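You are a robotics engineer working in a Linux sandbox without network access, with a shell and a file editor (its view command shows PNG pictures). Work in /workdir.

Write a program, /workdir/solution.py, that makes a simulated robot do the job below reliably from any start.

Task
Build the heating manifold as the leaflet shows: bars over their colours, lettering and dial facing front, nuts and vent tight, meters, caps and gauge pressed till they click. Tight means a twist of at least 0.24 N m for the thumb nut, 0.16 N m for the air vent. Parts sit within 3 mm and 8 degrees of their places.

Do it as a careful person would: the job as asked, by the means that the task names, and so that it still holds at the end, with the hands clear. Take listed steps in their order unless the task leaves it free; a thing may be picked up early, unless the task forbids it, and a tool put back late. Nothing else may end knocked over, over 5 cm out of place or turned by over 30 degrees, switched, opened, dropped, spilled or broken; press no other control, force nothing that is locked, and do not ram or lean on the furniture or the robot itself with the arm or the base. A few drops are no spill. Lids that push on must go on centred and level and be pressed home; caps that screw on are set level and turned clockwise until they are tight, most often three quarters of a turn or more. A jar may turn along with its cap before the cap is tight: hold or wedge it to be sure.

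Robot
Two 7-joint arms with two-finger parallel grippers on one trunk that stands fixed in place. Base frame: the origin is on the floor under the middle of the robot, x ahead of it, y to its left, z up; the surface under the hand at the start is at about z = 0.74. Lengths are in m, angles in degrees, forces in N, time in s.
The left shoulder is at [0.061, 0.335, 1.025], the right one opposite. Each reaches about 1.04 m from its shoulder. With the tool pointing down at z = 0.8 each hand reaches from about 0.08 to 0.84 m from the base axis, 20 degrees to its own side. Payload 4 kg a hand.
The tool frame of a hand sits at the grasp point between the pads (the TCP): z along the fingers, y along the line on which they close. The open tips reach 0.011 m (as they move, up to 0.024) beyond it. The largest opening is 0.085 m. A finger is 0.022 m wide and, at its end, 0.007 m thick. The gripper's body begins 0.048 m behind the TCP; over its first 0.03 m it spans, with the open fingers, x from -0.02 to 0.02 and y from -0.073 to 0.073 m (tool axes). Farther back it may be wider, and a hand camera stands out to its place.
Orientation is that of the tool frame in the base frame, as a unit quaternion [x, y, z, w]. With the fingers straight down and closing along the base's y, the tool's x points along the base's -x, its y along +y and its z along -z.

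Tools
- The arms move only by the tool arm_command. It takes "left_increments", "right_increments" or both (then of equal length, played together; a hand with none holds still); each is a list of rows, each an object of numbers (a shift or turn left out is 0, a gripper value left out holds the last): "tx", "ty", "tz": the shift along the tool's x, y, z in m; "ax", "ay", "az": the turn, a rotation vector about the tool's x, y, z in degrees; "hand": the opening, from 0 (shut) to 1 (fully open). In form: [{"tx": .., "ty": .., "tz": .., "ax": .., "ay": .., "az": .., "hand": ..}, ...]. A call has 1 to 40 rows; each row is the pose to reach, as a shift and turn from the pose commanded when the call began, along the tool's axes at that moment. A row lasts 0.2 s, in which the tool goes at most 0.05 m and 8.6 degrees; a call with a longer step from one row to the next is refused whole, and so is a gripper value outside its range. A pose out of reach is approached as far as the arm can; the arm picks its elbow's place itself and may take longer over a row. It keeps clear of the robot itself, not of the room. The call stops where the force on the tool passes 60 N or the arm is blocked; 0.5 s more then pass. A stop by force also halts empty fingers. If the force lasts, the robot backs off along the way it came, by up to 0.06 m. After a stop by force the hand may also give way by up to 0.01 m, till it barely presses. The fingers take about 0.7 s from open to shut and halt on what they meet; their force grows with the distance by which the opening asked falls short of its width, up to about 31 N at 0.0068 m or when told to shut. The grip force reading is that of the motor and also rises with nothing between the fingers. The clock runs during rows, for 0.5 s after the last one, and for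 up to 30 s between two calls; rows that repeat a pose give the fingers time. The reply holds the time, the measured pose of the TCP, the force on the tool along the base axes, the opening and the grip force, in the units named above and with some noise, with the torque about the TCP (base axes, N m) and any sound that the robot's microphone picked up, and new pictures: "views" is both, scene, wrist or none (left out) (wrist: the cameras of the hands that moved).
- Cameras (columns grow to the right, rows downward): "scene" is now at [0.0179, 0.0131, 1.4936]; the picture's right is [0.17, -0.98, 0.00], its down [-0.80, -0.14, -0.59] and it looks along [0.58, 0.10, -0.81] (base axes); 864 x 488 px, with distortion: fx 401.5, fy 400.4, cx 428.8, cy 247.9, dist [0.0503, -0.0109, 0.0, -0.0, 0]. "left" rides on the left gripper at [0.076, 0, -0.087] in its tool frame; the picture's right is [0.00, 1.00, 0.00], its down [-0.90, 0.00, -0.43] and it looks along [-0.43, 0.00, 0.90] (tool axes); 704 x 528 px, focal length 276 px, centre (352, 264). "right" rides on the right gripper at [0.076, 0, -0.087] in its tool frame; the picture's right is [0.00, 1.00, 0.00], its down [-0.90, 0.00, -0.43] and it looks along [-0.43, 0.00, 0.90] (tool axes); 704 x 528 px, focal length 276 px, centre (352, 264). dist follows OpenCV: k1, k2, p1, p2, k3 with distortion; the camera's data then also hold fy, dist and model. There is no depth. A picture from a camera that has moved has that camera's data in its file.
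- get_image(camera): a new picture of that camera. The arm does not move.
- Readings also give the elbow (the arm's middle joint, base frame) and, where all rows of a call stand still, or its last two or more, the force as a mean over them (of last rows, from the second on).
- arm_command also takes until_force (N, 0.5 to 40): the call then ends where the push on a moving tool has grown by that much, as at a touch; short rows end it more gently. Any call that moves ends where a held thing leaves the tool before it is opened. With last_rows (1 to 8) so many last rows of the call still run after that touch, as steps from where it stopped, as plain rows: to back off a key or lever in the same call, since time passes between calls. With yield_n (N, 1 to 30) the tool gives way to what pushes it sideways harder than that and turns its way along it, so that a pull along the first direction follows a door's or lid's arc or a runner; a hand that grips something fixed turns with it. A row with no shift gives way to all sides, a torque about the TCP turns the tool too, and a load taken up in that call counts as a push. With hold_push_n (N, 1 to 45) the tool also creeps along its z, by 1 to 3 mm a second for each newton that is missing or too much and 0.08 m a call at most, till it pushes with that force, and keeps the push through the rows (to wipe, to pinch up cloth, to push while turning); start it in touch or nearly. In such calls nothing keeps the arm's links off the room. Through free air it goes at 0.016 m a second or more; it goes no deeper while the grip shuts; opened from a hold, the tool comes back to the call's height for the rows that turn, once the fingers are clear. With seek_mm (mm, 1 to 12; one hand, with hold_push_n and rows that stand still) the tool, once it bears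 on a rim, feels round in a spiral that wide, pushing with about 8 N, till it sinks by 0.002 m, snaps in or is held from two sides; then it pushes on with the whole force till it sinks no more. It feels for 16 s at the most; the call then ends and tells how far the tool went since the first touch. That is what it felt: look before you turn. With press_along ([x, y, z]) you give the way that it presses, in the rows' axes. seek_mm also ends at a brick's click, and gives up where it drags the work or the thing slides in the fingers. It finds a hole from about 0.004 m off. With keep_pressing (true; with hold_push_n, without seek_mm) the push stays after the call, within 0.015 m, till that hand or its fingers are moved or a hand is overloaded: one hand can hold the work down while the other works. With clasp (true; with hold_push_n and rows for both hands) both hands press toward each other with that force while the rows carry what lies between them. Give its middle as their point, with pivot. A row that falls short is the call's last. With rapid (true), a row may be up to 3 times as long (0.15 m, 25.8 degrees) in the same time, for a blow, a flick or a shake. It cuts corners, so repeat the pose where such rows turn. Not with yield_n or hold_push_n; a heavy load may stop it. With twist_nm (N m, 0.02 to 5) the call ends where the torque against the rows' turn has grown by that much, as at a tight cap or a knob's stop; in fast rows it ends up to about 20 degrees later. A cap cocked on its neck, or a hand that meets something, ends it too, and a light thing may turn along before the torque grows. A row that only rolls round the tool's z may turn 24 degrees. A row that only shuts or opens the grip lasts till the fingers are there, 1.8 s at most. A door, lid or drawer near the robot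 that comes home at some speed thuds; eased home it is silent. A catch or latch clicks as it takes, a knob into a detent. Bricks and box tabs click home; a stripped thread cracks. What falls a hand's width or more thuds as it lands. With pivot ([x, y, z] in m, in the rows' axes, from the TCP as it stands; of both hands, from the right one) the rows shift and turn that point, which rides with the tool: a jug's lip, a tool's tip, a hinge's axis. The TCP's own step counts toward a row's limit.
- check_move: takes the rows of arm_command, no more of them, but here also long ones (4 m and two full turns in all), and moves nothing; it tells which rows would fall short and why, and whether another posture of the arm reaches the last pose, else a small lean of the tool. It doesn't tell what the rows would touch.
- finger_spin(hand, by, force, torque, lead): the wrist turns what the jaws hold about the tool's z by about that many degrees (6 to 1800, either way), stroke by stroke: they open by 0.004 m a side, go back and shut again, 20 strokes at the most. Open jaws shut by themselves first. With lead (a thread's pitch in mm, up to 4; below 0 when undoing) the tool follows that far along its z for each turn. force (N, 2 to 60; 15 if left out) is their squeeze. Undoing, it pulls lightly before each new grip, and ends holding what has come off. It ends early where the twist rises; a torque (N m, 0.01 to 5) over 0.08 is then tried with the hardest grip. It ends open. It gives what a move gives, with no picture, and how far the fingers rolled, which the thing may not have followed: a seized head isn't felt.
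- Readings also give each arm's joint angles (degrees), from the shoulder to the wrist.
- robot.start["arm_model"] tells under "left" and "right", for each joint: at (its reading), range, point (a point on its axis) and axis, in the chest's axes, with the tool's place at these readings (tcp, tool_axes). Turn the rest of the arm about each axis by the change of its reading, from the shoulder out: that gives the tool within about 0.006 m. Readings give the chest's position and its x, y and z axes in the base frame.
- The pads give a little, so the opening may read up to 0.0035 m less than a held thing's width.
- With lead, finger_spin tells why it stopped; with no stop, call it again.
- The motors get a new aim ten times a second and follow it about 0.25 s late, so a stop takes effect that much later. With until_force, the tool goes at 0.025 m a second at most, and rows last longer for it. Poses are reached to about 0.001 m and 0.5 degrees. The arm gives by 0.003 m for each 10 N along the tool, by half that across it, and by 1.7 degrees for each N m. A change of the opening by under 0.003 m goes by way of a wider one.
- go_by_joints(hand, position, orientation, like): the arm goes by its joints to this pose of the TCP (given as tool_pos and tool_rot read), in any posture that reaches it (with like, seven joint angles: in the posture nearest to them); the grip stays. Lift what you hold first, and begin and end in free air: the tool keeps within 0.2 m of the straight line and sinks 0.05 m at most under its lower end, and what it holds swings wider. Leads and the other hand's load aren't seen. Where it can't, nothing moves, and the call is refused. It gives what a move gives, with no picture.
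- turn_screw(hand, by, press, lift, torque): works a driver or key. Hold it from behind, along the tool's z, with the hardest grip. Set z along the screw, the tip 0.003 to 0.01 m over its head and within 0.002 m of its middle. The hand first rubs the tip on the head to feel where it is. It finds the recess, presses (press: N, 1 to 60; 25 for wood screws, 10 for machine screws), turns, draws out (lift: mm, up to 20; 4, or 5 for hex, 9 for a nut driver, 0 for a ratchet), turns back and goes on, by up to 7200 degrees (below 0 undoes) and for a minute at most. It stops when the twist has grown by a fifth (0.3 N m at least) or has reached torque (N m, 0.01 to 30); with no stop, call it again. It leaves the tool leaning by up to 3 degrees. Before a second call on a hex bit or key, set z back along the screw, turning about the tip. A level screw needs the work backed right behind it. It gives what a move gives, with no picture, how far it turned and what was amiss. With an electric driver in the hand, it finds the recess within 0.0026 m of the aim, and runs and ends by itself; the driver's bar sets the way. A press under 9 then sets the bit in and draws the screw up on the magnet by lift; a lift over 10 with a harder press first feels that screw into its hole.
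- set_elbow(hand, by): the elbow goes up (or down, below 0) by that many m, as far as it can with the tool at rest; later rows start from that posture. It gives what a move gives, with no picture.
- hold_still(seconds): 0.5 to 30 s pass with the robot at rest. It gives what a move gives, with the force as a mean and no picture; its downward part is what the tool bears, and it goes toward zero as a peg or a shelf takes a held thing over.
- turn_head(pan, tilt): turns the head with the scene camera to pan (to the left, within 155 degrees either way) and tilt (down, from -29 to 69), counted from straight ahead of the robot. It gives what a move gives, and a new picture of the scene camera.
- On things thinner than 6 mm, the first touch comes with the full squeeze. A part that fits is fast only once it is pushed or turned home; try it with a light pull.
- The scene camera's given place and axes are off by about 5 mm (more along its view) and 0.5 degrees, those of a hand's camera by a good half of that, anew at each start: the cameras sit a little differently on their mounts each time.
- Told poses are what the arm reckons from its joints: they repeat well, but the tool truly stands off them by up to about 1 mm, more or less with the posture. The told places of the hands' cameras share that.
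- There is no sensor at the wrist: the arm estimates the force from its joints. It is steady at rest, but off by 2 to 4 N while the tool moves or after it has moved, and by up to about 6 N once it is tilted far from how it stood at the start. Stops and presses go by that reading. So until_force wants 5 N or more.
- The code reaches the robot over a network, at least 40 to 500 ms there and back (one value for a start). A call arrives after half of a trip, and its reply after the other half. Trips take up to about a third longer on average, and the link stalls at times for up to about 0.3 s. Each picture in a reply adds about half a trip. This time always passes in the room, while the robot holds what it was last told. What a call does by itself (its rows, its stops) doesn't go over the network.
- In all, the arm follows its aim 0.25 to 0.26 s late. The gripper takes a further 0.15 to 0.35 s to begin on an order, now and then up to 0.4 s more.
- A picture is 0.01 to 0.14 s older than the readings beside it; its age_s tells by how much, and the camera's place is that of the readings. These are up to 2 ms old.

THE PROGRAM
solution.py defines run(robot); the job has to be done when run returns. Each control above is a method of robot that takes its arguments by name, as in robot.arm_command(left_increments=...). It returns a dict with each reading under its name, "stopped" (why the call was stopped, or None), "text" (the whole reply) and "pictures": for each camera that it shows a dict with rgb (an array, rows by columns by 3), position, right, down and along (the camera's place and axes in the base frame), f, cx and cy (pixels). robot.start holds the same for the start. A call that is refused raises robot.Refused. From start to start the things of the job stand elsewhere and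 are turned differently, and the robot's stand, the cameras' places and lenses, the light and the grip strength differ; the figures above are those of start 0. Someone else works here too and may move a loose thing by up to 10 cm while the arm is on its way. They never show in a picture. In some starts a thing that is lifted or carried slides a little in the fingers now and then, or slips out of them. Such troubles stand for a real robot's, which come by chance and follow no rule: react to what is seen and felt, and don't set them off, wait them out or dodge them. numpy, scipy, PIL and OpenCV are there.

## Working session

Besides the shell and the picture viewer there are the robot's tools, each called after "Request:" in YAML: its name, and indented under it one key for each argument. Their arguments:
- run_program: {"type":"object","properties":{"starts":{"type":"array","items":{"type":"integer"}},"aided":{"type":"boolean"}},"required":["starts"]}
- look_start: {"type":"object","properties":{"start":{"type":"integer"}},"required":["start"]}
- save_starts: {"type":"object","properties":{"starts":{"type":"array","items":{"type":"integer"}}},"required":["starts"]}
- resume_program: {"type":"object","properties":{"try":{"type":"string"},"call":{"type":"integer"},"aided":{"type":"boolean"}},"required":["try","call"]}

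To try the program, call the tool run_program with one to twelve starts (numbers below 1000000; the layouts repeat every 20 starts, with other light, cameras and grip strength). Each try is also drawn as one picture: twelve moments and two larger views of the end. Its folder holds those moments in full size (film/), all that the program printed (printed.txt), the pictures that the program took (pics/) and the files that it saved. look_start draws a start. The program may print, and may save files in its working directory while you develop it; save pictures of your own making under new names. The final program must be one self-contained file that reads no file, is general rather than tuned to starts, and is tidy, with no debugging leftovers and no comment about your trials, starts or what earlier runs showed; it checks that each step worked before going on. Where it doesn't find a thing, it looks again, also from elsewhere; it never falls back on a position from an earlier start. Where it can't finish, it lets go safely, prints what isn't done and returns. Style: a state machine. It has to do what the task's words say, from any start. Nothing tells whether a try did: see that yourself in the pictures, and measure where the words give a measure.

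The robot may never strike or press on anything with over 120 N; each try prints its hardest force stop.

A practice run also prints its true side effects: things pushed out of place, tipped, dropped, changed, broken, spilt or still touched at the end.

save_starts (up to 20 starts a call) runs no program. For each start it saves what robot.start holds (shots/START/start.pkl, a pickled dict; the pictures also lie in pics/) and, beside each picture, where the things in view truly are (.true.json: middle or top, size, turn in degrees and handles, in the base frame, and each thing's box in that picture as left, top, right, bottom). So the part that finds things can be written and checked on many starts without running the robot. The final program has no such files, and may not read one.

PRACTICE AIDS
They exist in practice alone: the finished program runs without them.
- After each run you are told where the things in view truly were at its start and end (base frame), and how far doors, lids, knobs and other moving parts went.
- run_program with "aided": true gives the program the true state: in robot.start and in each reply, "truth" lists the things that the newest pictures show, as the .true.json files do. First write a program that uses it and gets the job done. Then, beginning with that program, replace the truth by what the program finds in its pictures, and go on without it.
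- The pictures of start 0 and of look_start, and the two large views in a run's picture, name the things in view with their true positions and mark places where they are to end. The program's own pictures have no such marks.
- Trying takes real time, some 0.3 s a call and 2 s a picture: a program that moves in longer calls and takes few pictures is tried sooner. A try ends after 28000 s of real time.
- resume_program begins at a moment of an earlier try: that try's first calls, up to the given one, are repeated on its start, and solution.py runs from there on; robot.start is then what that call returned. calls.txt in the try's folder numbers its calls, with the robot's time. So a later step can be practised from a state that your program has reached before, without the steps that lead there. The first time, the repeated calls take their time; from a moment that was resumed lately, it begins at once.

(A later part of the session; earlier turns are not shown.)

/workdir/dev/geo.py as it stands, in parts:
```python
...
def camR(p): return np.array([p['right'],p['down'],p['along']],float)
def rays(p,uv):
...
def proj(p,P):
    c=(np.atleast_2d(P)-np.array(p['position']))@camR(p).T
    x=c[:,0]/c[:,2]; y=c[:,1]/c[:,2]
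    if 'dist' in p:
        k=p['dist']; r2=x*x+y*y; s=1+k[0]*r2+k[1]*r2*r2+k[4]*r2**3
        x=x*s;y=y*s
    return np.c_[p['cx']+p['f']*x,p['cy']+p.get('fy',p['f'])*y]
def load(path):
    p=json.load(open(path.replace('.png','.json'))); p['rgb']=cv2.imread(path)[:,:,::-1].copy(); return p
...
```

View /workdir/runs/004_start0/film.png

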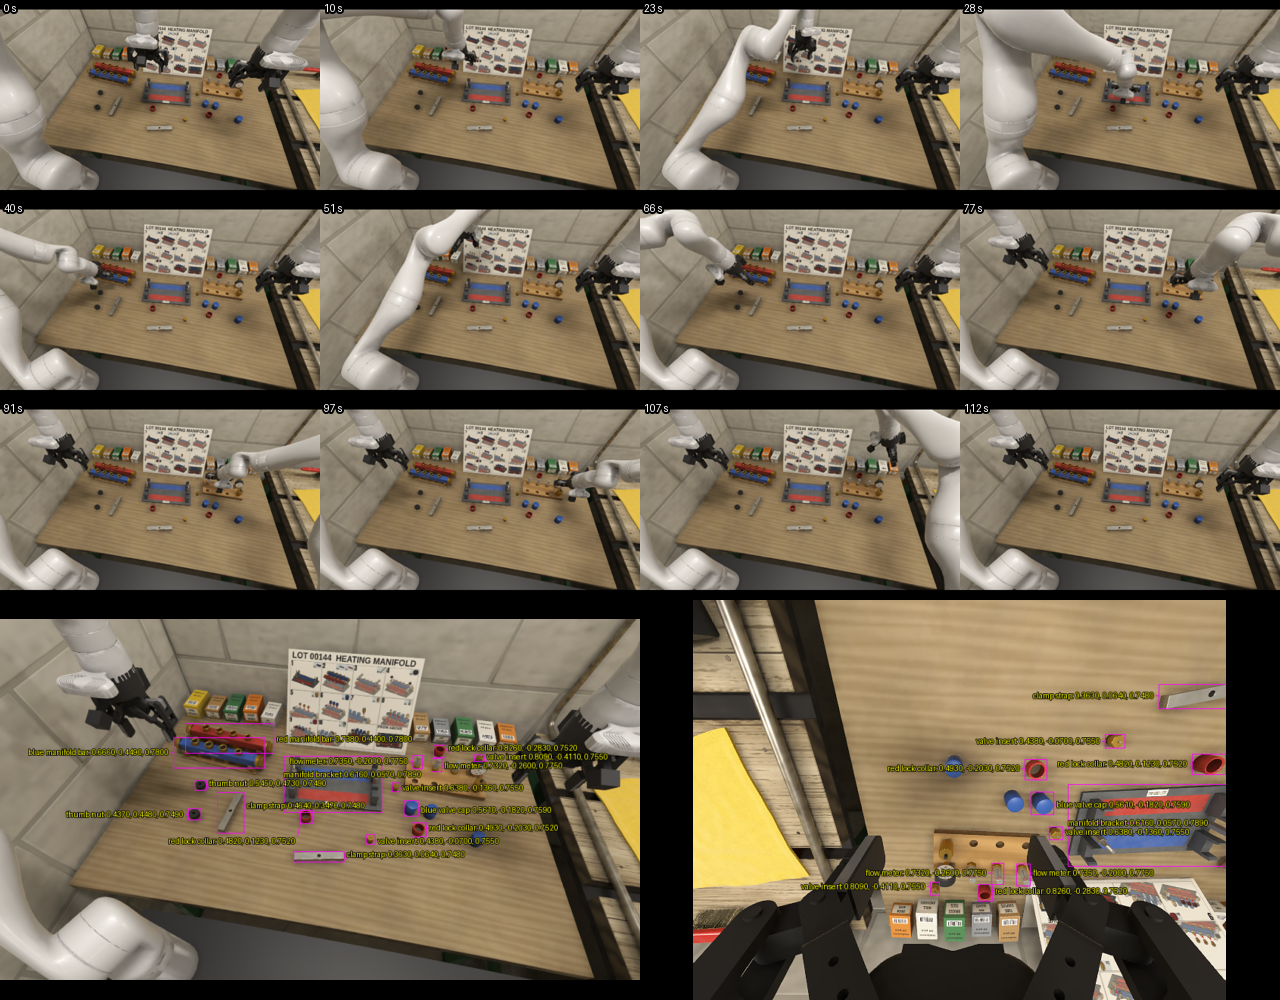

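```bash
cd /workdir && cat > dev/klib.py <<'EOF'
import numpy as np, cv2, pickle
from scipy.spatial.transform import Rotation as Rot
DOWN=Rot.from_quat([0,1,0,0])
def Rz(d): return Rot.from_euler('z',d,degrees=True)
def Ry(d): return Rot.from_euler('y',d,degrees=True)
def wrap(a): return (a+180)%360-180
def att(yaw,lean=0): return Rz(yaw)*Ry(-lean)*DOWN
class Kin:
    def __init__(s,start,h):
        m=start['arm_model'][h]; s.h=h
        C=np.array(start['chest axes'],float).T; c=np.array(start['chest position'],float)
        s.at=np.array(m['at']); s.lim=np.array(m['range'])
        s.pt=np.array(m['point'])@C.T+c; s.ax=np.array(m['axis'])@C.T; s.ax/=np.linalg.norm(s.ax,axis=1)[:,None]
        s.tcp=C@np.array(m['tcp'])+c; s.R0=Rot.from_matrix(C@np.array(m['tool_axes']).T).as_matrix()
        s.sign=-1 if h=='left' else 1
    def fk(s,q):
        R=np.eye(3);t=np.zeros(3);P=[];A=[]
        turns=Rot.from_rotvec(s.ax*np.radians(np.array(q)-s.at)[:,None]).as_matrix()
        for p,a,T in zip(s.pt,s.ax,turns):
            P.append(R@p+t);A.append(R@a)
            t=t+R@(p-T@p); R=R@T
        return R@s.tcp+t,R@s.R0,np.array(P),np.array(A)
    def ik(s,p,R,j3=0.0):
        p=np.array(p,float); M=R.as_matrix()
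        w=p-0.31*M[:,2]-s.pt[1]; az=np.degrees(np.arctan2(w[1],w[0]))
        if np.linalg.norm(w)>0.733: return None
        yaw=np.degrees(np.arctan2(M[1,1],M[0,1]))-90
        q=np.array([s.sign*az,35,j3,70,0,75,wrap(180+s.sign*(yaw-az))])
        free=[0,1,3,4,5,6]
        for _ in range(60):
            pp,RR,P,A=s.fk(q)
            e=np.r_[p-pp,0.3*Rot.from_matrix(M@RR.T).as_rotvec()]
            if np.linalg.norm(e)<1e-5: break
            J=np.r_[np.cross(A,pp-P).T,0.3*A.T][:,free]
            d=np.degrees(np.linalg.solve(J.T@J+1e-6*np.eye(6),J.T@e))
            q[free]+=d*min(1,25/np.abs(d).max())
        else: return None
        q=wrap(q)
        return q if np.all(q>s.lim[:,0]+1) and np.all(q<s.lim[:,1]-1) else None
class Arms:
    def __init__(s,robot):
        s.r=robot; s.last=robot.start; s.log=[]
        s.kin={h:Kin(robot.start,h) for h in ('left','right')} if 'arm_model' in robot.start else None
    def pose(s,h): return np.array(s.last[h+'_tool_pos']),Rot.from_quat(s.last[h+'_tool_rot'])
    def rows(s,h,p,R,step=0.045,astep=8.0,hand=None):
        p0,R0=s.pose(h)
        d=R0.inv().apply(np.array(p)-p0); w=(R0.inv()*R).as_rotvec(degrees=True)
        n=int(max(1,np.ceil(np.linalg.norm(d)/step),np.ceil(np.linalg.norm(w)/astep)))
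        out=[]
        for i in range(1,n+1):
            a=i/n
            r=dict(zip(['tx','ty','tz','ax','ay','az'],map(float,np.r_[d*a,w*a])))
            if hand is not None: r['hand']=hand
            out.append(r)
        return out
    def err(s,h,p,R,tag):
        p1,R1=s.pose(h)
        print(tag,h,'t',s.last['time_s'],'err',np.round((p1-p)*1000,1),np.round((R1*R.inv()).as_rotvec(degrees=True),2),s.last[h+'_joint angles'],s.last[h+'_ft_force'],s.last['stopped'] or '')
    def move(s,h,p,R,step=0.045,hand=None,**kw):
        rows=s.rows(h,p,R,step=step,hand=hand)
        s.last=s.r.arm_command(**{h+'_increments':rows[:40]},**kw)
        s.err(h,p,R,'move')
        return s.last
    def go(s,h,p,R):
        q=s.kin[h].ik(p,R)
        if q is None: print('no ik',p); return
        try: s.last=s.r.go_by_joints(hand=h,position=[float(x) for x in p],orientation=[float(x) for x in R.as_quat()],like=[float(x) for x in q])
        except s.r.Refused as e: print('REF',e); return
        print('   q',np.round(q)); s.err(h,p,R,'go')
        return s.last
    def pic(s,c):
        r=s.r.get_image(camera=c); s.log.append((c,r,s.last)); return r['pictures'][c]
EOF
python3 -c "
import sys,pickle; sys.path.insert(0,'dev')
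from klib import *
s=pickle.load(open('shots/0/start.pkl','rb'))
for h in ('left','right'):
    k=Kin(s,h); sg=1 if h=='left' else -1
    print(k.fk(k.at)[0], np.linalg.norm(k.pt[3]-k.pt[1]),np.linalg.norm(k.pt[5]-k.pt[3]),np.linalg.norm(k.tcp-k.pt[5]))
    for p,y in [([0.6,0.1*sg,0.85],0),([0.6,0.1*sg,0.85],90),([0.6,0.1*sg,0.85],180),([0.78,0.3*sg,0.79],90),([0.25,0.1*sg,0.76],90)]:
        q=k.ik(p,att(y)); print(p,y,None if q is None else np.round(q))
"
cat dev/klib.py > solution.py && cat >> solution.py <<'EOF'
def run(robot):
    A=Arms(robot)
    A.go('right',[0.35,-0.5,1.05],att(180))
    for h,o in (('left','right'),('right','left')):
        sg=1 if h=='left' else -1
        B=np.array([0.616,0.057,0.0])
        for yaw,lean,z,back in [(0,0,0.92,0.03),(90,0,0.92,0.03),(180,0,0.92,0.03),(-90,0,0.92,0.03),(180,-25,0.90,-0.02),(0,25,0.88,0.06),(90,20,0.88,0.05),(-90,20,0.88,0.05)]:
            p=B+[0,0,z]-Rz(yaw).apply([back,0,0])
            if A.go(h,p,att(yaw,lean)) is None: continue
            A.move(h,p,att(yaw,lean))
            A.pic(h)
        if h=='left':
            for p,yaw,lean in [([0.68,0.44,0.92],90,0),([0.68,0.44,0.92],-90,0),([0.70,0.44,0.90],180,-20),([0.62,0.42,0.88],15,20),([0.464,0.347,0.85],90,0),([0.464,0.347,0.85],-90,0),([0.464,0.347,0.85],180,0),([0.437,0.448,0.81],-90,0)]:
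                if A.go(h,p,att(yaw,lean)) is None: continue
                A.pic(h)
        else:
            for p,yaw,lean in [([0.70,-0.29,0.92],90,0),([0.70,-0.29,0.92],-90,0),([0.70,-0.29,0.90],180,-10),([0.68,-0.37,0.88],15,20),([0.53,-0.2,0.85],90,0),([0.53,-0.2,0.85],-90,0),([0.438,-0.07,0.81],180,0),([0.438,-0.07,0.81],90,0)]:
                if A.go(h,p,att(yaw,lean)) is None: continue
                A.pic(h)
        A.go(h,[0.35,0.45*sg,1.05],att(180))
    A.pic('scene')
    print(A.log[0][1].keys(), A.log[0][1]['text'])
    pickle.dump(A.log,open('log.pkl','wb'))
EOF
```

```text
[0.44392432 0.12161122 1.0962    ] 0.4207360582397634 0.3144725328898796 0.3095001292406891
[0.6, 0.1, 0.85] 0 [ 23.  48.   0.  71.  -0.  62. 157.]
[0.6, 0.1, 0.85] 90 [23. 48.  0. 71. -0. 62. 67.]
[0.6, 0.1, 0.85] 180 [ 23.  48.   0.  71.  -0.  62. -23.]
[0.78, 0.3, 0.79] 90 [ 2. 76.  0. 20. -0. 85. 88.]
[0.25, 0.1, 0.76] 90 [ 50.  33.   0. 134.  -0.  12.  40.]
[ 0.39965456 -0.22717994  1.107     ] 0.4208662621786854 0.314370313403451 0.30950032310162123
[0.6, -0.1, 0.85] 0 [ 23.  48.   0.  71.   0.  62. 157.]
[0.6, -0.1, 0.85] 90 [  23.   48.    0.   71.    0.   62. -113.]
[0.6, -0.1, 0.85] 180 [ 23.  48.   0.  71.   0.  62. -23.]
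[0.78, -0.3, 0.79] 90 [  2.  76.   0.  20.   0.  85. -92.]
[0.25, -0.1, 0.76] 90 [  50.   33.    0.  134.    0.   12. -140.]
```

Request:
run_program:
  starts: [0]
  aided: true

```text
start 0: the program ran to its end; ended at 251 s after 78 calls; force stops 0; side effects: none; picture: runs/005_start0/film.png
truly, at the start (base frame, m): manifold bracket middle [0.616, 0.057, 0.789], turned -87.0 degrees; red manifold bar middle [0.738, 0.44, 0.78], turned -97.0 degrees; blue manifold bar middle [0.666, 0.449, 0.78], turned -97.0 degrees; clamp strap middle [0.464, 0.347, 0.748], turned 85.0 degrees; clamp strap middle [0.363, 0.064, 0.748], turned -169.0 degrees; red lock collar middle [0.482, 0.123, 0.752], turned 165.0 degrees; valve insert middle [0.438, -0.07, 0.755], turned 133.0 degrees; red lock collar middle [0.493, -0.203, 0.752], turned -5.0 degrees; valve insert middle [0.809, -0.411, 0.755], turned -171.0 degrees; red lock collar middle [0.826, -0.283, 0.752], turned -145.0 degrees; valve insert middle [0.638, -0.136, 0.755], turned -61.0 degrees; thumb nut middle [0.437, 0.448, 0.749], turned -100.0 degrees; thumb nut middle [0.545, 0.473, 0.749], turned -97.0 degrees; flow meter middle [0.735, -0.2, 0.775], turned -93.0 degrees; blue valve cap middle [0.561, -0.182, 0.759], turned 29.0 degrees; flow meter middle [0.732, -0.26, 0.775], turned -93.0 degrees
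truly, at the end (base frame, m): manifold bracket middle [0.616, 0.057, 0.789], turned -87.0 degrees; red manifold bar middle [0.738, 0.44, 0.78], turned -97.0 degrees; blue manifold bar middle [0.666, 0.449, 0.78], turned -97.0 degrees; clamp strap middle [0.464, 0.347, 0.748], turned 85.0 degrees; clamp strap middle [0.363, 0.064, 0.748], turned -169.0 degrees; red lock collar middle [0.482, 0.123, 0.752], turned 165.0 degrees; valve insert middle [0.438, -0.07, 0.755], turned 133.0 degrees; red lock collar middle [0.493, -0.203, 0.752], turned -5.0 degrees; valve insert middle [0.809, -0.411, 0.755], turned -171.0 degrees; red lock collar middle [0.826, -0.283, 0.752], turned -145.0 degrees; valve insert middle [0.638, -0.136, 0.755], turned -61.0 degrees; thumb nut middle [0.437, 0.448, 0.749], turned -100.0 degrees; thumb nut middle [0.545, 0.473, 0.749], turned -97.0 degrees; flow meter middle [0.735, -0.2, 0.775], turned -93.0 degrees; blue valve cap middle [0.561, -0.182, 0.759], turned 29.0 degrees; flow meter middle [0.732, -0.26, 0.775], turned -93.0 degrees
 159.0 err [-0.4  0.   0.3] [ 0.   -0.16 -0.16] [36.2, 65.0, -3.9, 20.2, 3.7, 94.7, 52.4] [1.0, 1.2, 0.0] 
   q [ 44.  43.   0.  76.  24.  45. -59.]
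go right t 165.8 err [ 0.4 -0.3  0.5] [0.2  0.04 0.16] [43.4, 42.7, 0.0, 76.5, 24.2, 44.6, -58.2] [0.4, 0.5, -1.1] 
move right t 166.7 err [-0.4  0.2 -0.9] [-0.29  0.04 -0.3 ] [44.0, 42.9, 0.4, 76.2, 24.3, 45.0, -58.8] [0.5, 0.4, 0.3] 
   q [ 47.  41.   0.  84.  28.  40. 114.]
go right t 176.4 err [-0.2 -0.2  0. ] [ 0.14 -0.07 -0.09] [46.1, 40.9, -0.7, 84.6, 29.1, 40.4, 113.2] [-0.5, 0.2, -0.5] 
move right t 177.3 err [-0.2 -0.2 -0.1] [ 0.14 -0.07 -0.09] [46.2, 40.9, -0.7, 84.6, 29.1, 40.4, 113.2] [-0.5, 0.2, -0.4] 
   q [  22.   49.    0.   66.  -22.   59. -102.]
go right t 189.3 err [ 0.  -0.4 -0.4] [-0.21 -0.09  0.07] [23.0, 48.8, 1.0, 65.9, -22.2, 59.5, -101.8] [-0.3, 0.8, -0.2] 
move right t 190.2 err [-0.3  0.5  0.5] [0.28 0.05 0.17] [22.7, 48.7, 0.7, 66.0, -22.6, 59.4, -101.6] [-0.6, 1.0, -0.9] 
no ik [0.616 0.107 0.88 ]
   q [  3.  52.   0.  48.   0.  80. -93.]
go right t 192.5 err [-0.6 -0.2  0. ] [ 0.08 -0.08 -0.08] [4.0, 51.8, 1.7, 48.2, -1.4, 79.9, -92.8] [-0.9, -0.5, -0.2] 
   q [ 3. 52.  0. 48.  0. 80. 87.]
go right t 202.6 err [-0.1 -0.2  0.3] [-0.08 -0.08 -0.16] [2.7, 52.0, -2.3, 48.0, 2.0, 79.9, 85.4] [0.3, -0.3, 0.9] 
   q [ 4. 45.  0. 67.  1. 58. -4.]
go right t 208.5 err [0.2 0.1 0.1] [-0.25  0.02  0.21] [4.5, 44.8, 1.2, 67.4, 0.0, 57.8, -3.5] [-0.9, 0.0, 0.0] 
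   q [  -8.   39.    0.   86.  -13.   37. -149.]
go right t 216.8 err [-0.1  0.   0.3] [ 0.1  -0.2  -0.17] [-6.4, 38.9, 1.9, 86.4, -14.6, 36.9, -147.2] [-1.0, 1.6, 0.8] 
   q [  15.   36.    0.   94.    0.   49. -105.]
go right t 220.1 err [-0.3  0.2 -0.3] [-0.08  0.08  0.  ] [15.9, 36.3, 0.8, 94.3, -0.5, 49.4, -104.9] [-1.0, 0.3, 1.6] 
   q [15. 36.  0. 94.  0. 49. 75.]
go right t 230.2 err [-0.1 -0.5 -0.2] [0.   0.   0.08] [14.4, 36.3, -1.3, 94.4, 1.0, 49.3, 73.9] [0.0, 1.6, 0.2] 
   q [ 34.  37.   0. 102.   0.  40. -34.]
go right t 236.8 err [-0.1  0.3 -0.4] [-0.11  0.11  0.  ] [35.1, 37.4, 1.1, 102.2, -1.1, 40.5, -33.4] [0.1, -1.3, 0.3] 
   q [  34.   37.    0.  102.    0.   40. -124.]
go right t 242.5 err [-0.2 -0.3  0. ] [ 0.08 -0.24  0.16] [34.4, 37.2, 0.0, 102.7, 0.0, 39.9, -124.3] [-1.4, -0.2, 1.3] 
   q [-23.   2.   0. 104.   0.  74.  23.]
go right t 251.1 err [ 0.1 -0.2 -0.5] [-0.   -0.23 -0.11] [-20.5, 1.4, 2.4, 104.5, -0.1, 73.9, 22.8] [-0.2, -0.1, 0.0] 
dict_keys(['stopped', 'text', 'taken', 'truth', 'pictures']) taken
```

```bash
cd /workdir; ls -la --time-style=full-iso runs/005_start0 | head; head -30 runs/005_start0/printed.txt | cut -c1-170; python3 -c "
import pickle,numpy as np
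from scipy.spatial.transform import Rotation as Rot
L=pickle.load(open('runs/005_start0/log.pkl','rb'))
T={}
for i,(c,r,l) in enumerate(L):
    for t in r['truth']: T[(t['name'],tuple(t['centre']))]=t
    if c=='scene': continue
    p=r['pictures'][c]; R=Rot.from_quat(l[c+'_tool_rot'])
    print(i,c,np.round(R.inv().apply(p['position']-np.array(l[c+'_tool_pos']))*1000,1),np.round(R.inv().apply(p['along']),4),p['age_s'])
for k,t in sorted(T.items()): print(t)
"
```

```text
total 35676
drwxr-xr-x 4 agent agent     4096 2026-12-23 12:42:20.334500607 +0000 .
drwxr-xr-x 6 agent agent     4096 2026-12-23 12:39:10.030493652 +0000 ..
-rw-r--r-- 1 agent agent     1717 1970-01-01 00:00:00.000000000 +0000 calls.txt
drwxr-xr-x 2 agent agent     4096 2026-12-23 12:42:20.318500606 +0000 film
-rw-r--r-- 1 agent agent  1554971 1970-01-01 00:00:00.000000000 +0000 film.png
-rw-r--r-- 1 agent agent 34934846 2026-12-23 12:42:11.798500295 +0000 log.pkl
drwxr-xr-x 2 agent agent     4096 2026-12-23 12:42:11.757798803 +0000 pics
-rw-r--r-- 1 agent agent     7069 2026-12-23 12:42:11.770500294 +0000 printed.txt
-rw-r--r-- 1 agent agent     5016 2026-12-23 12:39:10.036571965 +0000 solution.py
   q [-31.   5.   0. 101.   0.  74.  31.]
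go right t 6.5 err [-0.1 -0.4  0.4] [-0.11  0.11 -0.23] [-34.6, 4.7, -4.4, 100.9, 0.5, 74.4, 29.9] [1.7, 0.1, 0.9] 
   q [ 27.  44.   0.  64.  -0.  72. 153.]
go left t 8.5 err [-0.1 -0.3  0.2] [-0.11  0.11  0.11] [27.3, 44.3, 0.0, 63.5, -0.2, 72.3, 152.7] [1.3, 0.8, 1.6] 
move left t 9.4 err [-0.2 -0.1  0. ] [-0.23  0.    0.11] [27.2, 44.2, 0.0, 63.8, -0.1, 72.0, 152.7] [1.4, 1.0, -1.6] 
   q [28. 51.  0. 51. -0. 79. 62.]
go left t 15.0 err [ 0.  -0.  -0.1] [0.   0.16 0.08] [28.7, 50.7, 0.8, 50.7, -0.8, 78.8, 61.9] [3.3, -1.0, -1.0] 
move left t 15.9 err [-0.3 -0.  -0.2] [ 0.08 -0.24  0.  ] [28.9, 50.3, 0.9, 51.5, -0.5, 78.0, 61.7] [2.2, 0.8, 0.1] 
   q [ 25.  53.   0.  46.  -0.  81. -25.]
go left t 21.4 err [-0.2  0.3 -0.2] [-0.   -0.   -0.23] [24.9, 52.9, 0.1, 46.1, -0.1, 81.0, -24.6] [3.1, 0.9, -0.5] 
move left t 22.3 err [ 0.  -0.4  0.7] [-0.   -0.11  0.34] [25.0, 53.0, 0.2, 45.9, -0.1, 81.1, -25.1] [1.7, 0.4, 0.3] 
   q [  23.   46.    0.   60.   -0.   74. -113.]
go left t 27.8 err [-0.3 -0.7  0.3] [-0.08 -0.24 -0.08] [24.5, 46.1, 2.1, 59.8, -1.6, 73.9, -112.4] [3.0, -0.9, -0.9] 
move left t 28.7 err [0.7 1.  0.1] [-0.08 -0.08 -0.16] [24.3, 46.2, 2.1, 59.8, -1.6, 73.9, -112.3] [3.1, -1.5, -2.4] 
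   q [ 34.  35.   0.  93.  25.  34. -52.]
go left t 32.9 err [-0.4 -0.1 -0.3] [-0.04  0.04 -0.36] [33.5, 34.5, -0.4, 92.9, 25.0, 34.0, -52.1] [2.5, -1.6, -3.5] 
move left t 33.7 err [ 0.4  0.3 -0.1] [-0.05  0.18  0.22] [33.6, 34.6, -0.2, 92.6, 24.9, 34.3, -52.5] [0.8, -0.2, -0.4] 
   q [ 37.  33.   0. 101.  31.  29. 118.]
go left t 43.4 err [-0.2  0.   0.3] [-0.22  0.18 -0.05] [34.3, 33.0, -3.2, 100.7, 33.4, 30.1, 116.5] [1.7, -0.6, -1.0] 
move left t 44.2 err [ 0.2  0.1 -0.6] [ 0.22 -0.18  0.05] [35.2, 33.2, -2.3, 100.7, 34.2, 30.0, 115.7] [0.7, -0.3, -1.1] 
   q [38. 67.  0. 26. 16. 99. 53.]
go left t 48.9 err [-0.3 -0.1 -0.4] [ 0.12  0.27 -0.12] [38.0, 67.6, 2.5, 25.0, 13.8, 99.6, 54.2] [1.1, 1.4, -1.8] 
move left t 49.7 err [0.  0.  0.1] [-0.29 -0.31 -0.14] [38.0, 66.5, 2.4, 27.3, 13.8, 97.8, 53.7] [-0.7, 1.6, -2.1] 
   q [ 12.  44.   0.  75. -23.  58. -90.]
go left t 58.0 err [-0.4 -0.1  0.2] [ 0.05 -0.09 -0.07] [12.7, 44.3, 1.7, 75.3, -24.5, 58.6, -88.9] [2.7, 1.0, 0.8] 
move left t 58.9 err [-0.3 -0.   0.3] [-0.03 -0.17 -0.05] [12.7, 44.3, 1.7, 75.3, -24.5, 58.6, -88.9] [2.6, 1.2, 1.9] 
   q [-10.  50.   0.  52.  -0.  78. 100.]
go left t 69.5 err [0.2 0.1 0. ] [ 0.16 -0.    0.08] [-10.7, 50.1, -1.6, 52.0, 1.5, 77.9, 99.3] [3.1, -0.8, -0.8] 
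   q [-10.  50.   0.  52.  -0.  78. -80.]
go left t 79.7 err [-0.1  0.   0.4] [ 0.    0.   -0.16] [-9.5, 50.0, 1.8, 52.0, -1.4, 78.0, -78.9] [2.1, -0.9, -0.2] 
0 left [ 76.3  -0.3 -85.9] [-0.4311  0.0018  0.9023] 0.049
1 left [ 76.5   0.1 -86.4] [-0.4303 -0.0014  0.9026] 0.026
2 left [ 76.4  -0.  -85.9] [-4.299e-01  1.000e-04  9.029e-01] 0.026
3 left [ 76.1  -0.6 -86. ] [-0.4299  0.0031  0.9029] 0.026
4 left [ 76.    0.2 -86.8] [-4.277e-01 -2.000e-04  9.040e-01] 0.026
5 left [ 76.7  -0.2 -86. ] [-0.4323  0.0013  0.9018] 0.04
6 left [ 76.3   0.1 -86.3] [-4.308e-01 -9.000e-04  9.025e-01] 0.047
7 left [ 76.4  -0.2 -86. ] [-0.4291  0.0016  0.9032] 0.041
8 left [ 76.5  -0.1 -86.2] [-4.317e-01 -6.000e-04  9.020e-01] 0.025
9 left [ 76.5  -0.  -86.3] [-0.4301  0.0014  0.9027] 0.022
10 left [ 75.7  -0.1 -86.5] [-4.274e-01  1.000e-04  9.041e-01] 0.04
11 left [ 76.9  -0.  -86.4] [-0.4315  0.0011  0.9021] 0.036
12 left [ 76.3   0.1 -86.1] [-0.4311 -0.0011  0.9023] 0.029
13 left [ 76.5  -0.3 -86.1] [-0.432   0.0025  0.9018] 0.045
14 left [ 76.2  -0.2 -86.1] [-0.4295  0.001   0.9031] 0.05
15 left [ 76.1   0.1 -86.2] [-0.4295  0.      0.9031] 0.026
16 right [ 75.4   1.  -86.9] [-4.321e-01  9.000e-04  9.017e-01] 0.039
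17 right [ 75.6  -0.8 -86.8] [-4.311e-01  3.000e-04  9.023e-01] 0.025
18 right [ 76.9   0.7 -87.1] [-0.4306  0.0026  0.9025] 0.02
19 right [ 76.8  -0.7 -86.6] [-0.4281 -0.0012  0.9038] 0.046
20 right [ 75.5   0.8 -86.8] [-4.322e-01  3.000e-04  9.018e-01] 0.021
21 right [ 75.5  -0.9 -86.6] [-0.4313 -0.0013  0.9023] 0.017
22 right [ 75.5  -1.7 -87.8] [-4.299e-01 -6.000e-04  9.028e-01] 0.017
23 right [ 77.4   0.9 -87. ] [-0.4309  0.0019  0.9025] 0.04
24 right [ 77.   -0.9 -87. ] [-4.281e-01  2.000e-04  9.037e-01] 0.031
25 right [ 75.2   0.5 -86.4] [-0.4303 -0.      0.9027] 0.043
26 right [ 75.4  -0.9 -87.1] [-0.4307 -0.0013  0.9025] 0.041
27 right [ 77.2   0.7 -87.3] [-0.4303  0.002   0.9027] 0.025
28 right [ 77.   -0.8 -87.5] [-4.293e-01 -9.000e-04  9.032e-01] 0.048
29 right [ 75.8  -0.9 -86.8] [-4.313e-01 -9.000e-04  9.022e-01] 0.05
{'name': 'blue manifold bar', 'centre': [0.666, 0.449, 0.78], 'size': [0.312, 0.041, 0.064], 'yaw': -97.0, 'tilt': 0, 'foot_top_z': [0.748, 0.812]}
{'name': 'blue valve cap', 'centre': [0.557, -0.239, 0.759], 'size': [0.034, 0.034, 0.038], 'yaw': -83.0, 'tilt': 0, 'foot_top_z': [0.74, 0.778]}
{'name': 'blue valve cap', 'centre': [0.561, -0.182, 0.759], 'size': [0.034, 0.034, 0.038], 'yaw': 29.0, 'tilt': 0, 'foot_top_z': [0.74, 0.778]}
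{'name': 'clamp strap', 'centre': [0.363, 0.064, 0.748], 'size': [0.02, 0.136, 0.016], 'yaw': -169.0, 'tilt': 0, 'foot_top_z': [0.74, 0.756]}
{'name': 'clamp strap', 'centre': [0.464, 0.347, 0.748], 'size': [0.02, 0.136, 0.016], 'yaw': 85.0, 'tilt': 0, 'foot_top_z': [0.74, 0.756]}
{'name': 'flow meter', 'centre': [0.732, -0.26, 0.775], 'size': [0.025, 0.022, 0.061], 'yaw': -93.0, 'tilt': 0, 'foot_top_z': [0.745, 0.806]}
{'name': 'flow meter', 'centre': [0.735, -0.2, 0.775], 'size': [0.025, 0.022, 0.061], 'yaw': -93.0, 'tilt': 0, 'foot_top_z': [0.745, 0.806]}
{'name': 'manifold bracket', 'centre': [0.616, 0.057, 0.789], 'size': [0.3, 0.164, 0.098], 'yaw': -87.0, 'tilt': 0, 'foot_top_z': [0.74, 0.838]}
{'name': 'red lock collar', 'centre': [0.482, 0.123, 0.752], 'size': [0.034, 0.034, 0.024], 'yaw': 165.0, 'tilt': 0, 'foot_top_z': [0.74, 0.764]}
{'name': 'red lock collar', 'centre': [0.493, -0.203, 0.752], 'size': [0.034, 0.034, 0.024], 'yaw': -5.0, 'tilt': 0, 'foot_top_z': [0.74, 0.764]}
{'name': 'red lock collar', 'centre': [0.826, -0.283, 0.752], 'size': [0.034, 0.034, 0.024], 'yaw': -145.0, 'tilt': 0, 'foot_top_z': [0.74, 0.764]}
{'name': 'red manifold bar', 'centre': [0.738, 0.44, 0.78], 'size': [0.312, 0.041, 0.064], 'yaw': -97.0, 'tilt': 0, 'foot_top_z': [0.748, 0.812]}
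{'name': 'thumb nut', 'centre': [0.437, 0.448, 0.749], 'size': [0.032, 0.032, 0.018], 'yaw': -100.0, 'tilt': 0, 'foot_top_z': [0.74, 0.758]}
{'name': 'thumb nut', 'centre': [0.545, 0.473, 0.749], 'size': [0.032, 0.032, 0.018], 'yaw': -97.0, 'tilt': 0, 'foot_top_z': [0.74, 0.758]}
{'name': 'valve insert', 'centre': [0.438, -0.07, 0.755], 'size': [0.023, 0.02, 0.03], 'yaw': 133.0, 'tilt': 0, 'foot_top_z': [0.74, 0.77]}
{'name': 'valve insert', 'centre': [0.638, -0.136, 0.755], 'size': [0.023, 0.02, 0.03], 'yaw': -61.0, 'tilt': 0, 'foot_top_z': [0.74, 0.77]}
{'name': 'valve insert', 'centre': [0.809, -0.411, 0.755], 'size': [0.023, 0.02, 0.03], 'yaw': -171.0, 'tilt': 0, 'foot_top_z': [0.74, 0.77]}
```

```bash
cd /workdir && cat > dev/ba.py <<'EOF'
import sys,pickle; sys.path.insert(0,'dev')
from geo import *
from scipy.optimize import least_squares
import itertools
def views(L,h,mode='cam'):
    V=[]
    for c,r,l in L:
        if c!=h: continue
        p=dict(r['pictures'][c]); R=Rot.from_quat(l[c+'_tool_rot'])
        p['tool']=(np.array(l[c+'_tool_pos']),R)
        if mode=='tool':
            p['position']=p['tool'][0]+R.apply([0.0763,0,-0.0865])
        V.append(p)
    return V
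def corr(p,x):
    q=dict(p); M=camR(p); U,_,Vt=np.linalg.svd(M); M=U@Vt
    q['position']=np.array(p['position'])+x[:3]@M
    M2=Rot.from_rotvec(x[3:6]).as_matrix().T@M
    q['right'],q['down'],q['along']=M2
    q['cx']=p['cx']-0.5;q['cy']=p['cy']-0.5
    return q
def match(V):
    # match on table-plane rectified images
    sift=cv2.SIFT_create(contrastThreshold=0.015)
    F=[]
    for p in V:
        g=cv2.cvtColor(p['rgb'],cv2.COLOR_RGB2GRAY)
        m=np.zeros_like(g); m[:300]=255; m[:400,275:435]=255
        k,d=sift.detectAndCompute(cv2.resize(g,None,fx=2,fy=2,interpolation=cv2.INTER_CUBIC),cv2.resize(m,None,fx=2,fy=2))
        F.append((np.array([a.pt for a in k])/2-0.375,d))
    M=[]
    for i,j in itertools.combinations(range(len(V)),2):
        ms=cv2.BFMatcher().knnMatch(F[i][1],F[j][1],k=2)
        g=[(a.queryIdx,a.trainIdx) for a,b in ms if a.distance<0.75*b.distance]
        if not g: continue
        g=np.array(g); a=F[i][0][g[:,0]]; b=F[j][0][g[:,1]]
        e=epi(V[i],V[j],a,b); ok=np.abs(e)<8
        if ok.sum()>5: M.append((i,j,a[ok],b[ok]))
    return M
def epi(p,q,a,b):
    d1=rays(p,a);d2=rays(q,b); t=np.array(q['position'])-np.array(p['position'])
    n1=np.cross(t,d1); n2=np.cross(t,d2)
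    return (n1*d2).sum(1)/np.sqrt((n1**2).sum(1)+(n2**2).sum(1))*p['f']
if __name__=='__main__':
    L=pickle.load(open(sys.argv[1],'rb')); out={}
    for h in ('left','right'):
        M=match(views(L,h))
        for mode in ('cam','tool'):
            V=views(L,h,mode)
            def res(x):
                W=[corr(p,x) for p in V]
                return np.concatenate([epi(W[i],W[j],a,b) for i,j,a,b in M])
            s=least_squares(res,np.zeros(6),loss='cauchy',f_scale=0.4,x_scale=1e-3)
            print(h,mode,len(s.fun),'med',np.median(np.abs(res(np.zeros(6)))).round(3),np.median(np.abs(s.fun)).round(3),np.round(s.x[:3]*1000,2),np.round(np.degrees(s.x[3:]),2))
            out[h,mode]=s.x
    pickle.dump(out,open('dev/cal0.pkl','wb'))
EOF
python3 dev/ba.py runs/005_start0/log.pkl
```

```text
left cam 3922 med 1.005 0.19 [ 0.    1.71 -5.19] [ 0.08  0.15 -0.02]
left tool 3922 med 0.904 0.235 [ 0.41  1.82 -6.06] [0.13 0.05 0.02]
right cam 1813 med 1.825 0.182 [ 2.04 -1.11 -1.65] [-0.04 -0.03 -0.02]
right tool 1813 med 1.683 0.184 [ 1.76 -0.94 -2.12] [-0.08  0.03 -0.09]
```

```bash
cd /workdir && cat > dev/meas.py <<'EOF'
import sys,pickle; sys.path.insert(0,'dev')
from ba import *
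CAL=pickle.load(open('dev/cal0.pkl','rb'))
def pic(run,n,h):
    return corr(load(f'runs/{run}/pics/{n:03d}_{h}.png'),CAL[h,'cam'])
def ortho(p,o,ex,ey,xr,yr,s=4,tick=10,label=''):
    xs=np.arange(xr[0]*s,xr[1]*s+1)/s; ys=np.arange(yr[1]*s,yr[0]*s-1,-1)/s
    X,Y=np.meshgrid(xs,ys)
    P=np.array(o)+(X[...,None]*np.array(ex)+Y[...,None]*np.array(ey))/1000
    uv=proj(p,P.reshape(-1,3)).reshape(*X.shape,2).astype(np.float32)
    im=cv2.remap(np.ascontiguousarray(p['rgb'][:,:,::-1]),uv[...,0],uv[...,1],cv2.INTER_CUBIC)
    im=np.clip(255*(im/255.)**0.75,0,255).astype(np.uint8)
    ov=im.copy()
    for x in range(int(np.ceil(xr[0]/tick))*tick,xr[1]+1,tick):
        u=int((x-xr[0])*s); cv2.line(ov,(u,0),(u,im.shape[0]),(0,255,0),1)
    for y in range(int(np.ceil(yr[0]/tick))*tick,yr[1]+1,tick):
        v=int((yr[1]-y)*s); cv2.line(ov,(0,v),(im.shape[1],v),(0,255,0),1)
    im=cv2.addWeighted(im,0.75,ov,0.25,0)
    for x in range(int(np.ceil(xr[0]/tick))*tick,xr[1]+1,tick):
        cv2.putText(im,str(x),(int((x-xr[0])*s)-8,im.shape[0]-4),0,0.35,(0,255,255),1)
    for y in range(int(np.ceil(yr[0]/tick))*tick,yr[1]+1,tick):
        cv2.putText(im,str(y),(0,int((yr[1]-y)*s)+4),0,0.35,(0,255,255),1)
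    cv2.putText(im,label,(30,14),0,0.5,(255,255,0),1)
    return im
def axes(yaw):
    a=np.radians(yaw); return np.array([np.cos(a),np.sin(a),0]),np.array([-np.sin(a),np.cos(a),0]),np.array([0,0,1.])
def stack(rows,out):
    R=[]
    for r in rows:
        H=max(i.shape[0] for i in r); R.append(np.hstack([np.pad(i,((0,H-i.shape[0]),(0,4),(0,0))) for i in r]))
    W=max(i.shape[1] for i in R)
    cv2.imwrite(out,np.vstack([np.pad(i,((0,4),(0,W-i.shape[1]),(0,0))) for i in R]))
EOF
ls runs/005_start0/pics/*.png | xargs -n1 basename | tr '\n' ' '
python3 -c "
import sys; sys.path.insert(0,'dev')
from meas import *
ex,ey,ez=axes(-87.2); o=np.array([0.616,0.057,0.74])
r='004_start0'
a=ortho(pic(r,6,'left'),o+0.008*ez,ex,ey,(-160,10),(-90,90),4,label='z8')
b=ortho(pic(r,16,'left'),o-0.12*ex,ey,ez,(-90,90),(0,105),5,label='x=-120')
c=ortho(pic(r,16,'left'),o-0.128*ex,ey,ez,(-20,20),(0,105),5,label='x=-128')
d=ortho(pic(r,26,'left'),o,ex,ez,(-160,160),(0,105),4,label='y=0')
stack([[a,b,c],[d]],'dev/a.png')
"
```

```text
000_left.png 000_right.png 000_scene.png 005_left.png 009_left.png 013_left.png 017_left.png 021_left.png 025_left.png 029_left.png 033_left.png 036_left.png 039_left.png 042_left.png 045_left.png 047_left.png 051_left.png 053_left.png 056_left.png 062_right.png 066_right.png 070_right.png 074_right.png 078_right.png 082_right.png 084_right.png 087_right.png 089_right.png 092_right.png 094_right.png 097_right.png 099_right.png 102_right.png 104_scene.png 
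```

View /workdir/dev/a.png

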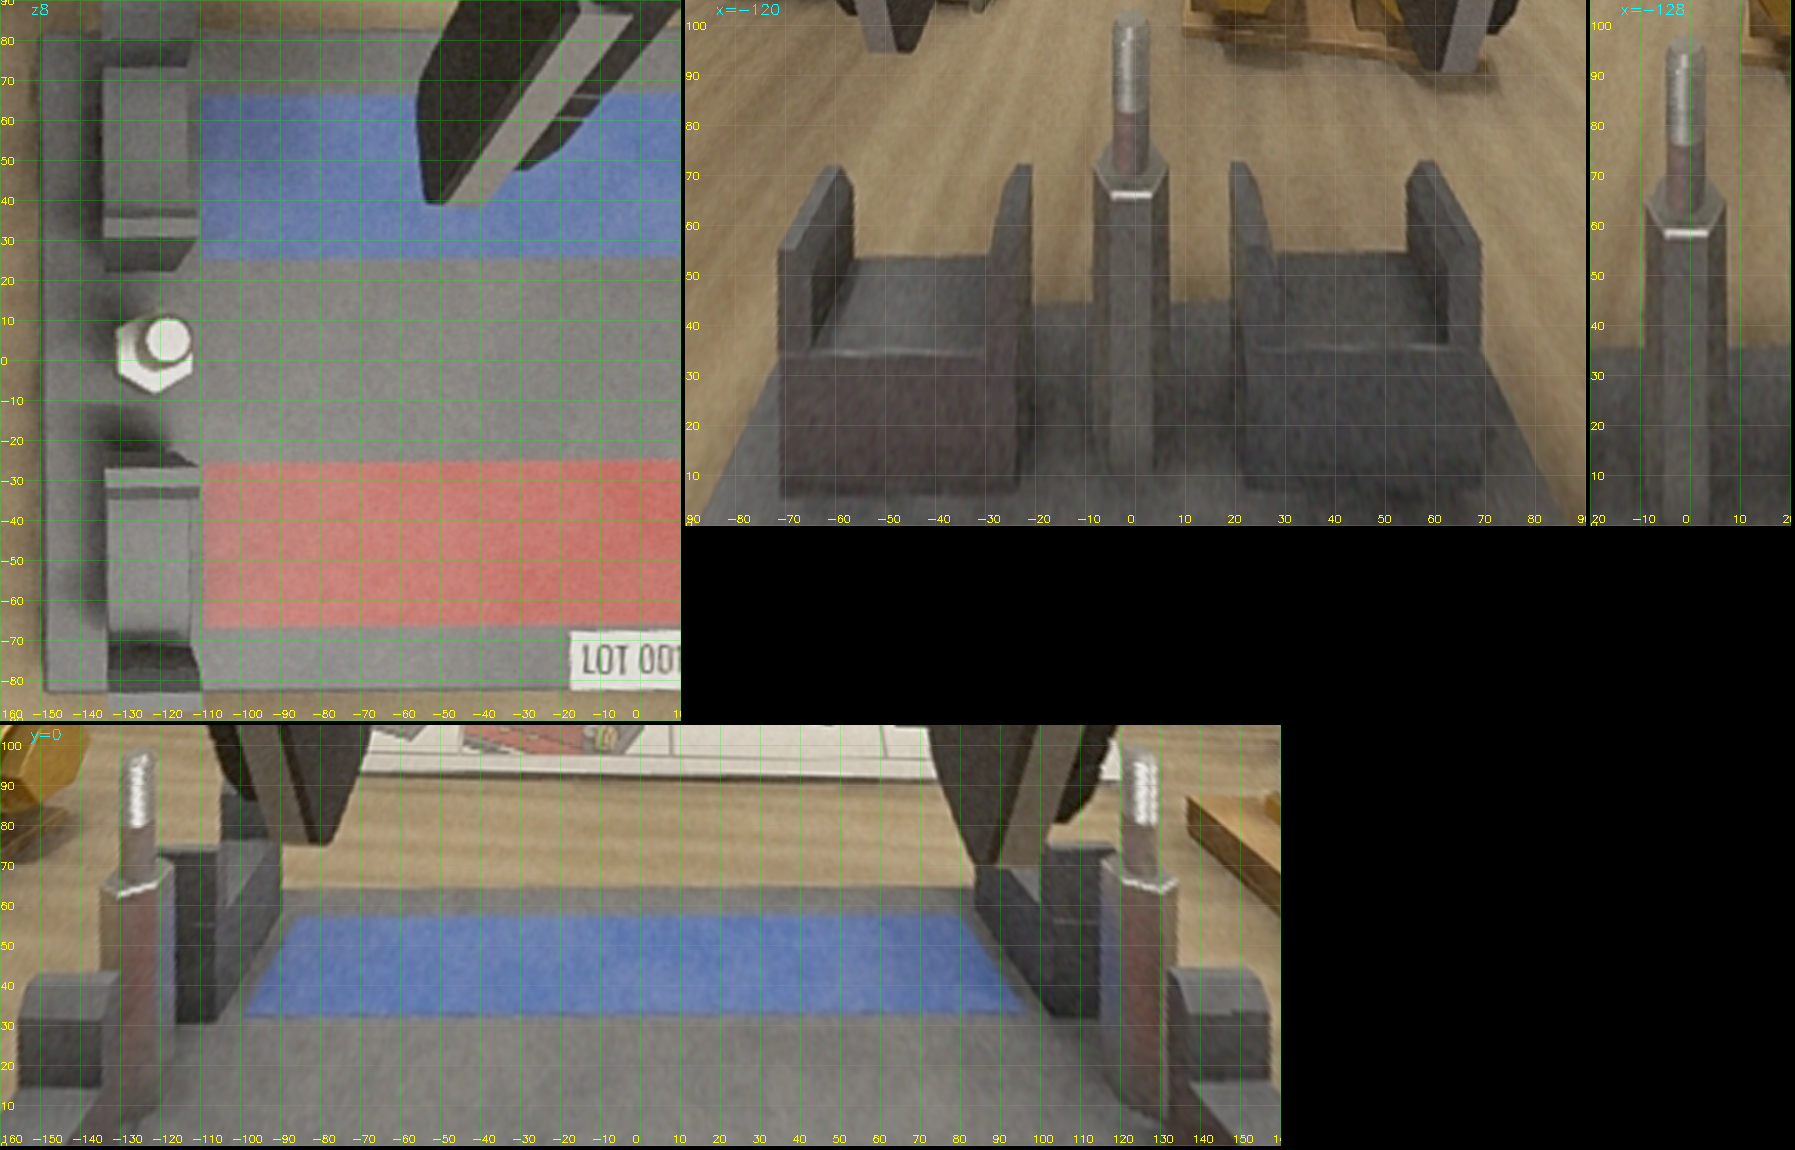

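```bash
cd /workdir && python3 -c "
import sys; sys.path.insert(0,'dev')
from meas import *
ex,ey,ez=axes(-97); o=np.array([0.666,0.449,0.74])
r='004_start0';q='005_start0'
a=ortho(pic(q,42,'left'),o+0.072*ez,ex,ey,(-165,165),(-30,100),3,label='z72 042')
b=ortho(pic(q,39,'left'),o+0.072*ez,ex,ey,(-165,165),(-30,100),3,label='z72 039')
c=ortho(pic(r,36,'left'),o,ex,ez,(-165,165),(0,90),3,label='y=0')
d=ortho(pic(r,36,'left'),o-0.016*ey,ex,ez,(-165,165),(0,90),3,label='y=-16')
e=ortho(pic(r,41,'left'),o,ex,ez,(-20,165),(0,90),5,label='y=0')
f=ortho(pic(r,46,'left'),o+0.14*ex,ey,ez,(-30,110),(0,90),5,label='x=140')
stack([[a,b],[c,d],[e,f]],'dev/a.png')
"
```

```text
(no output)
```

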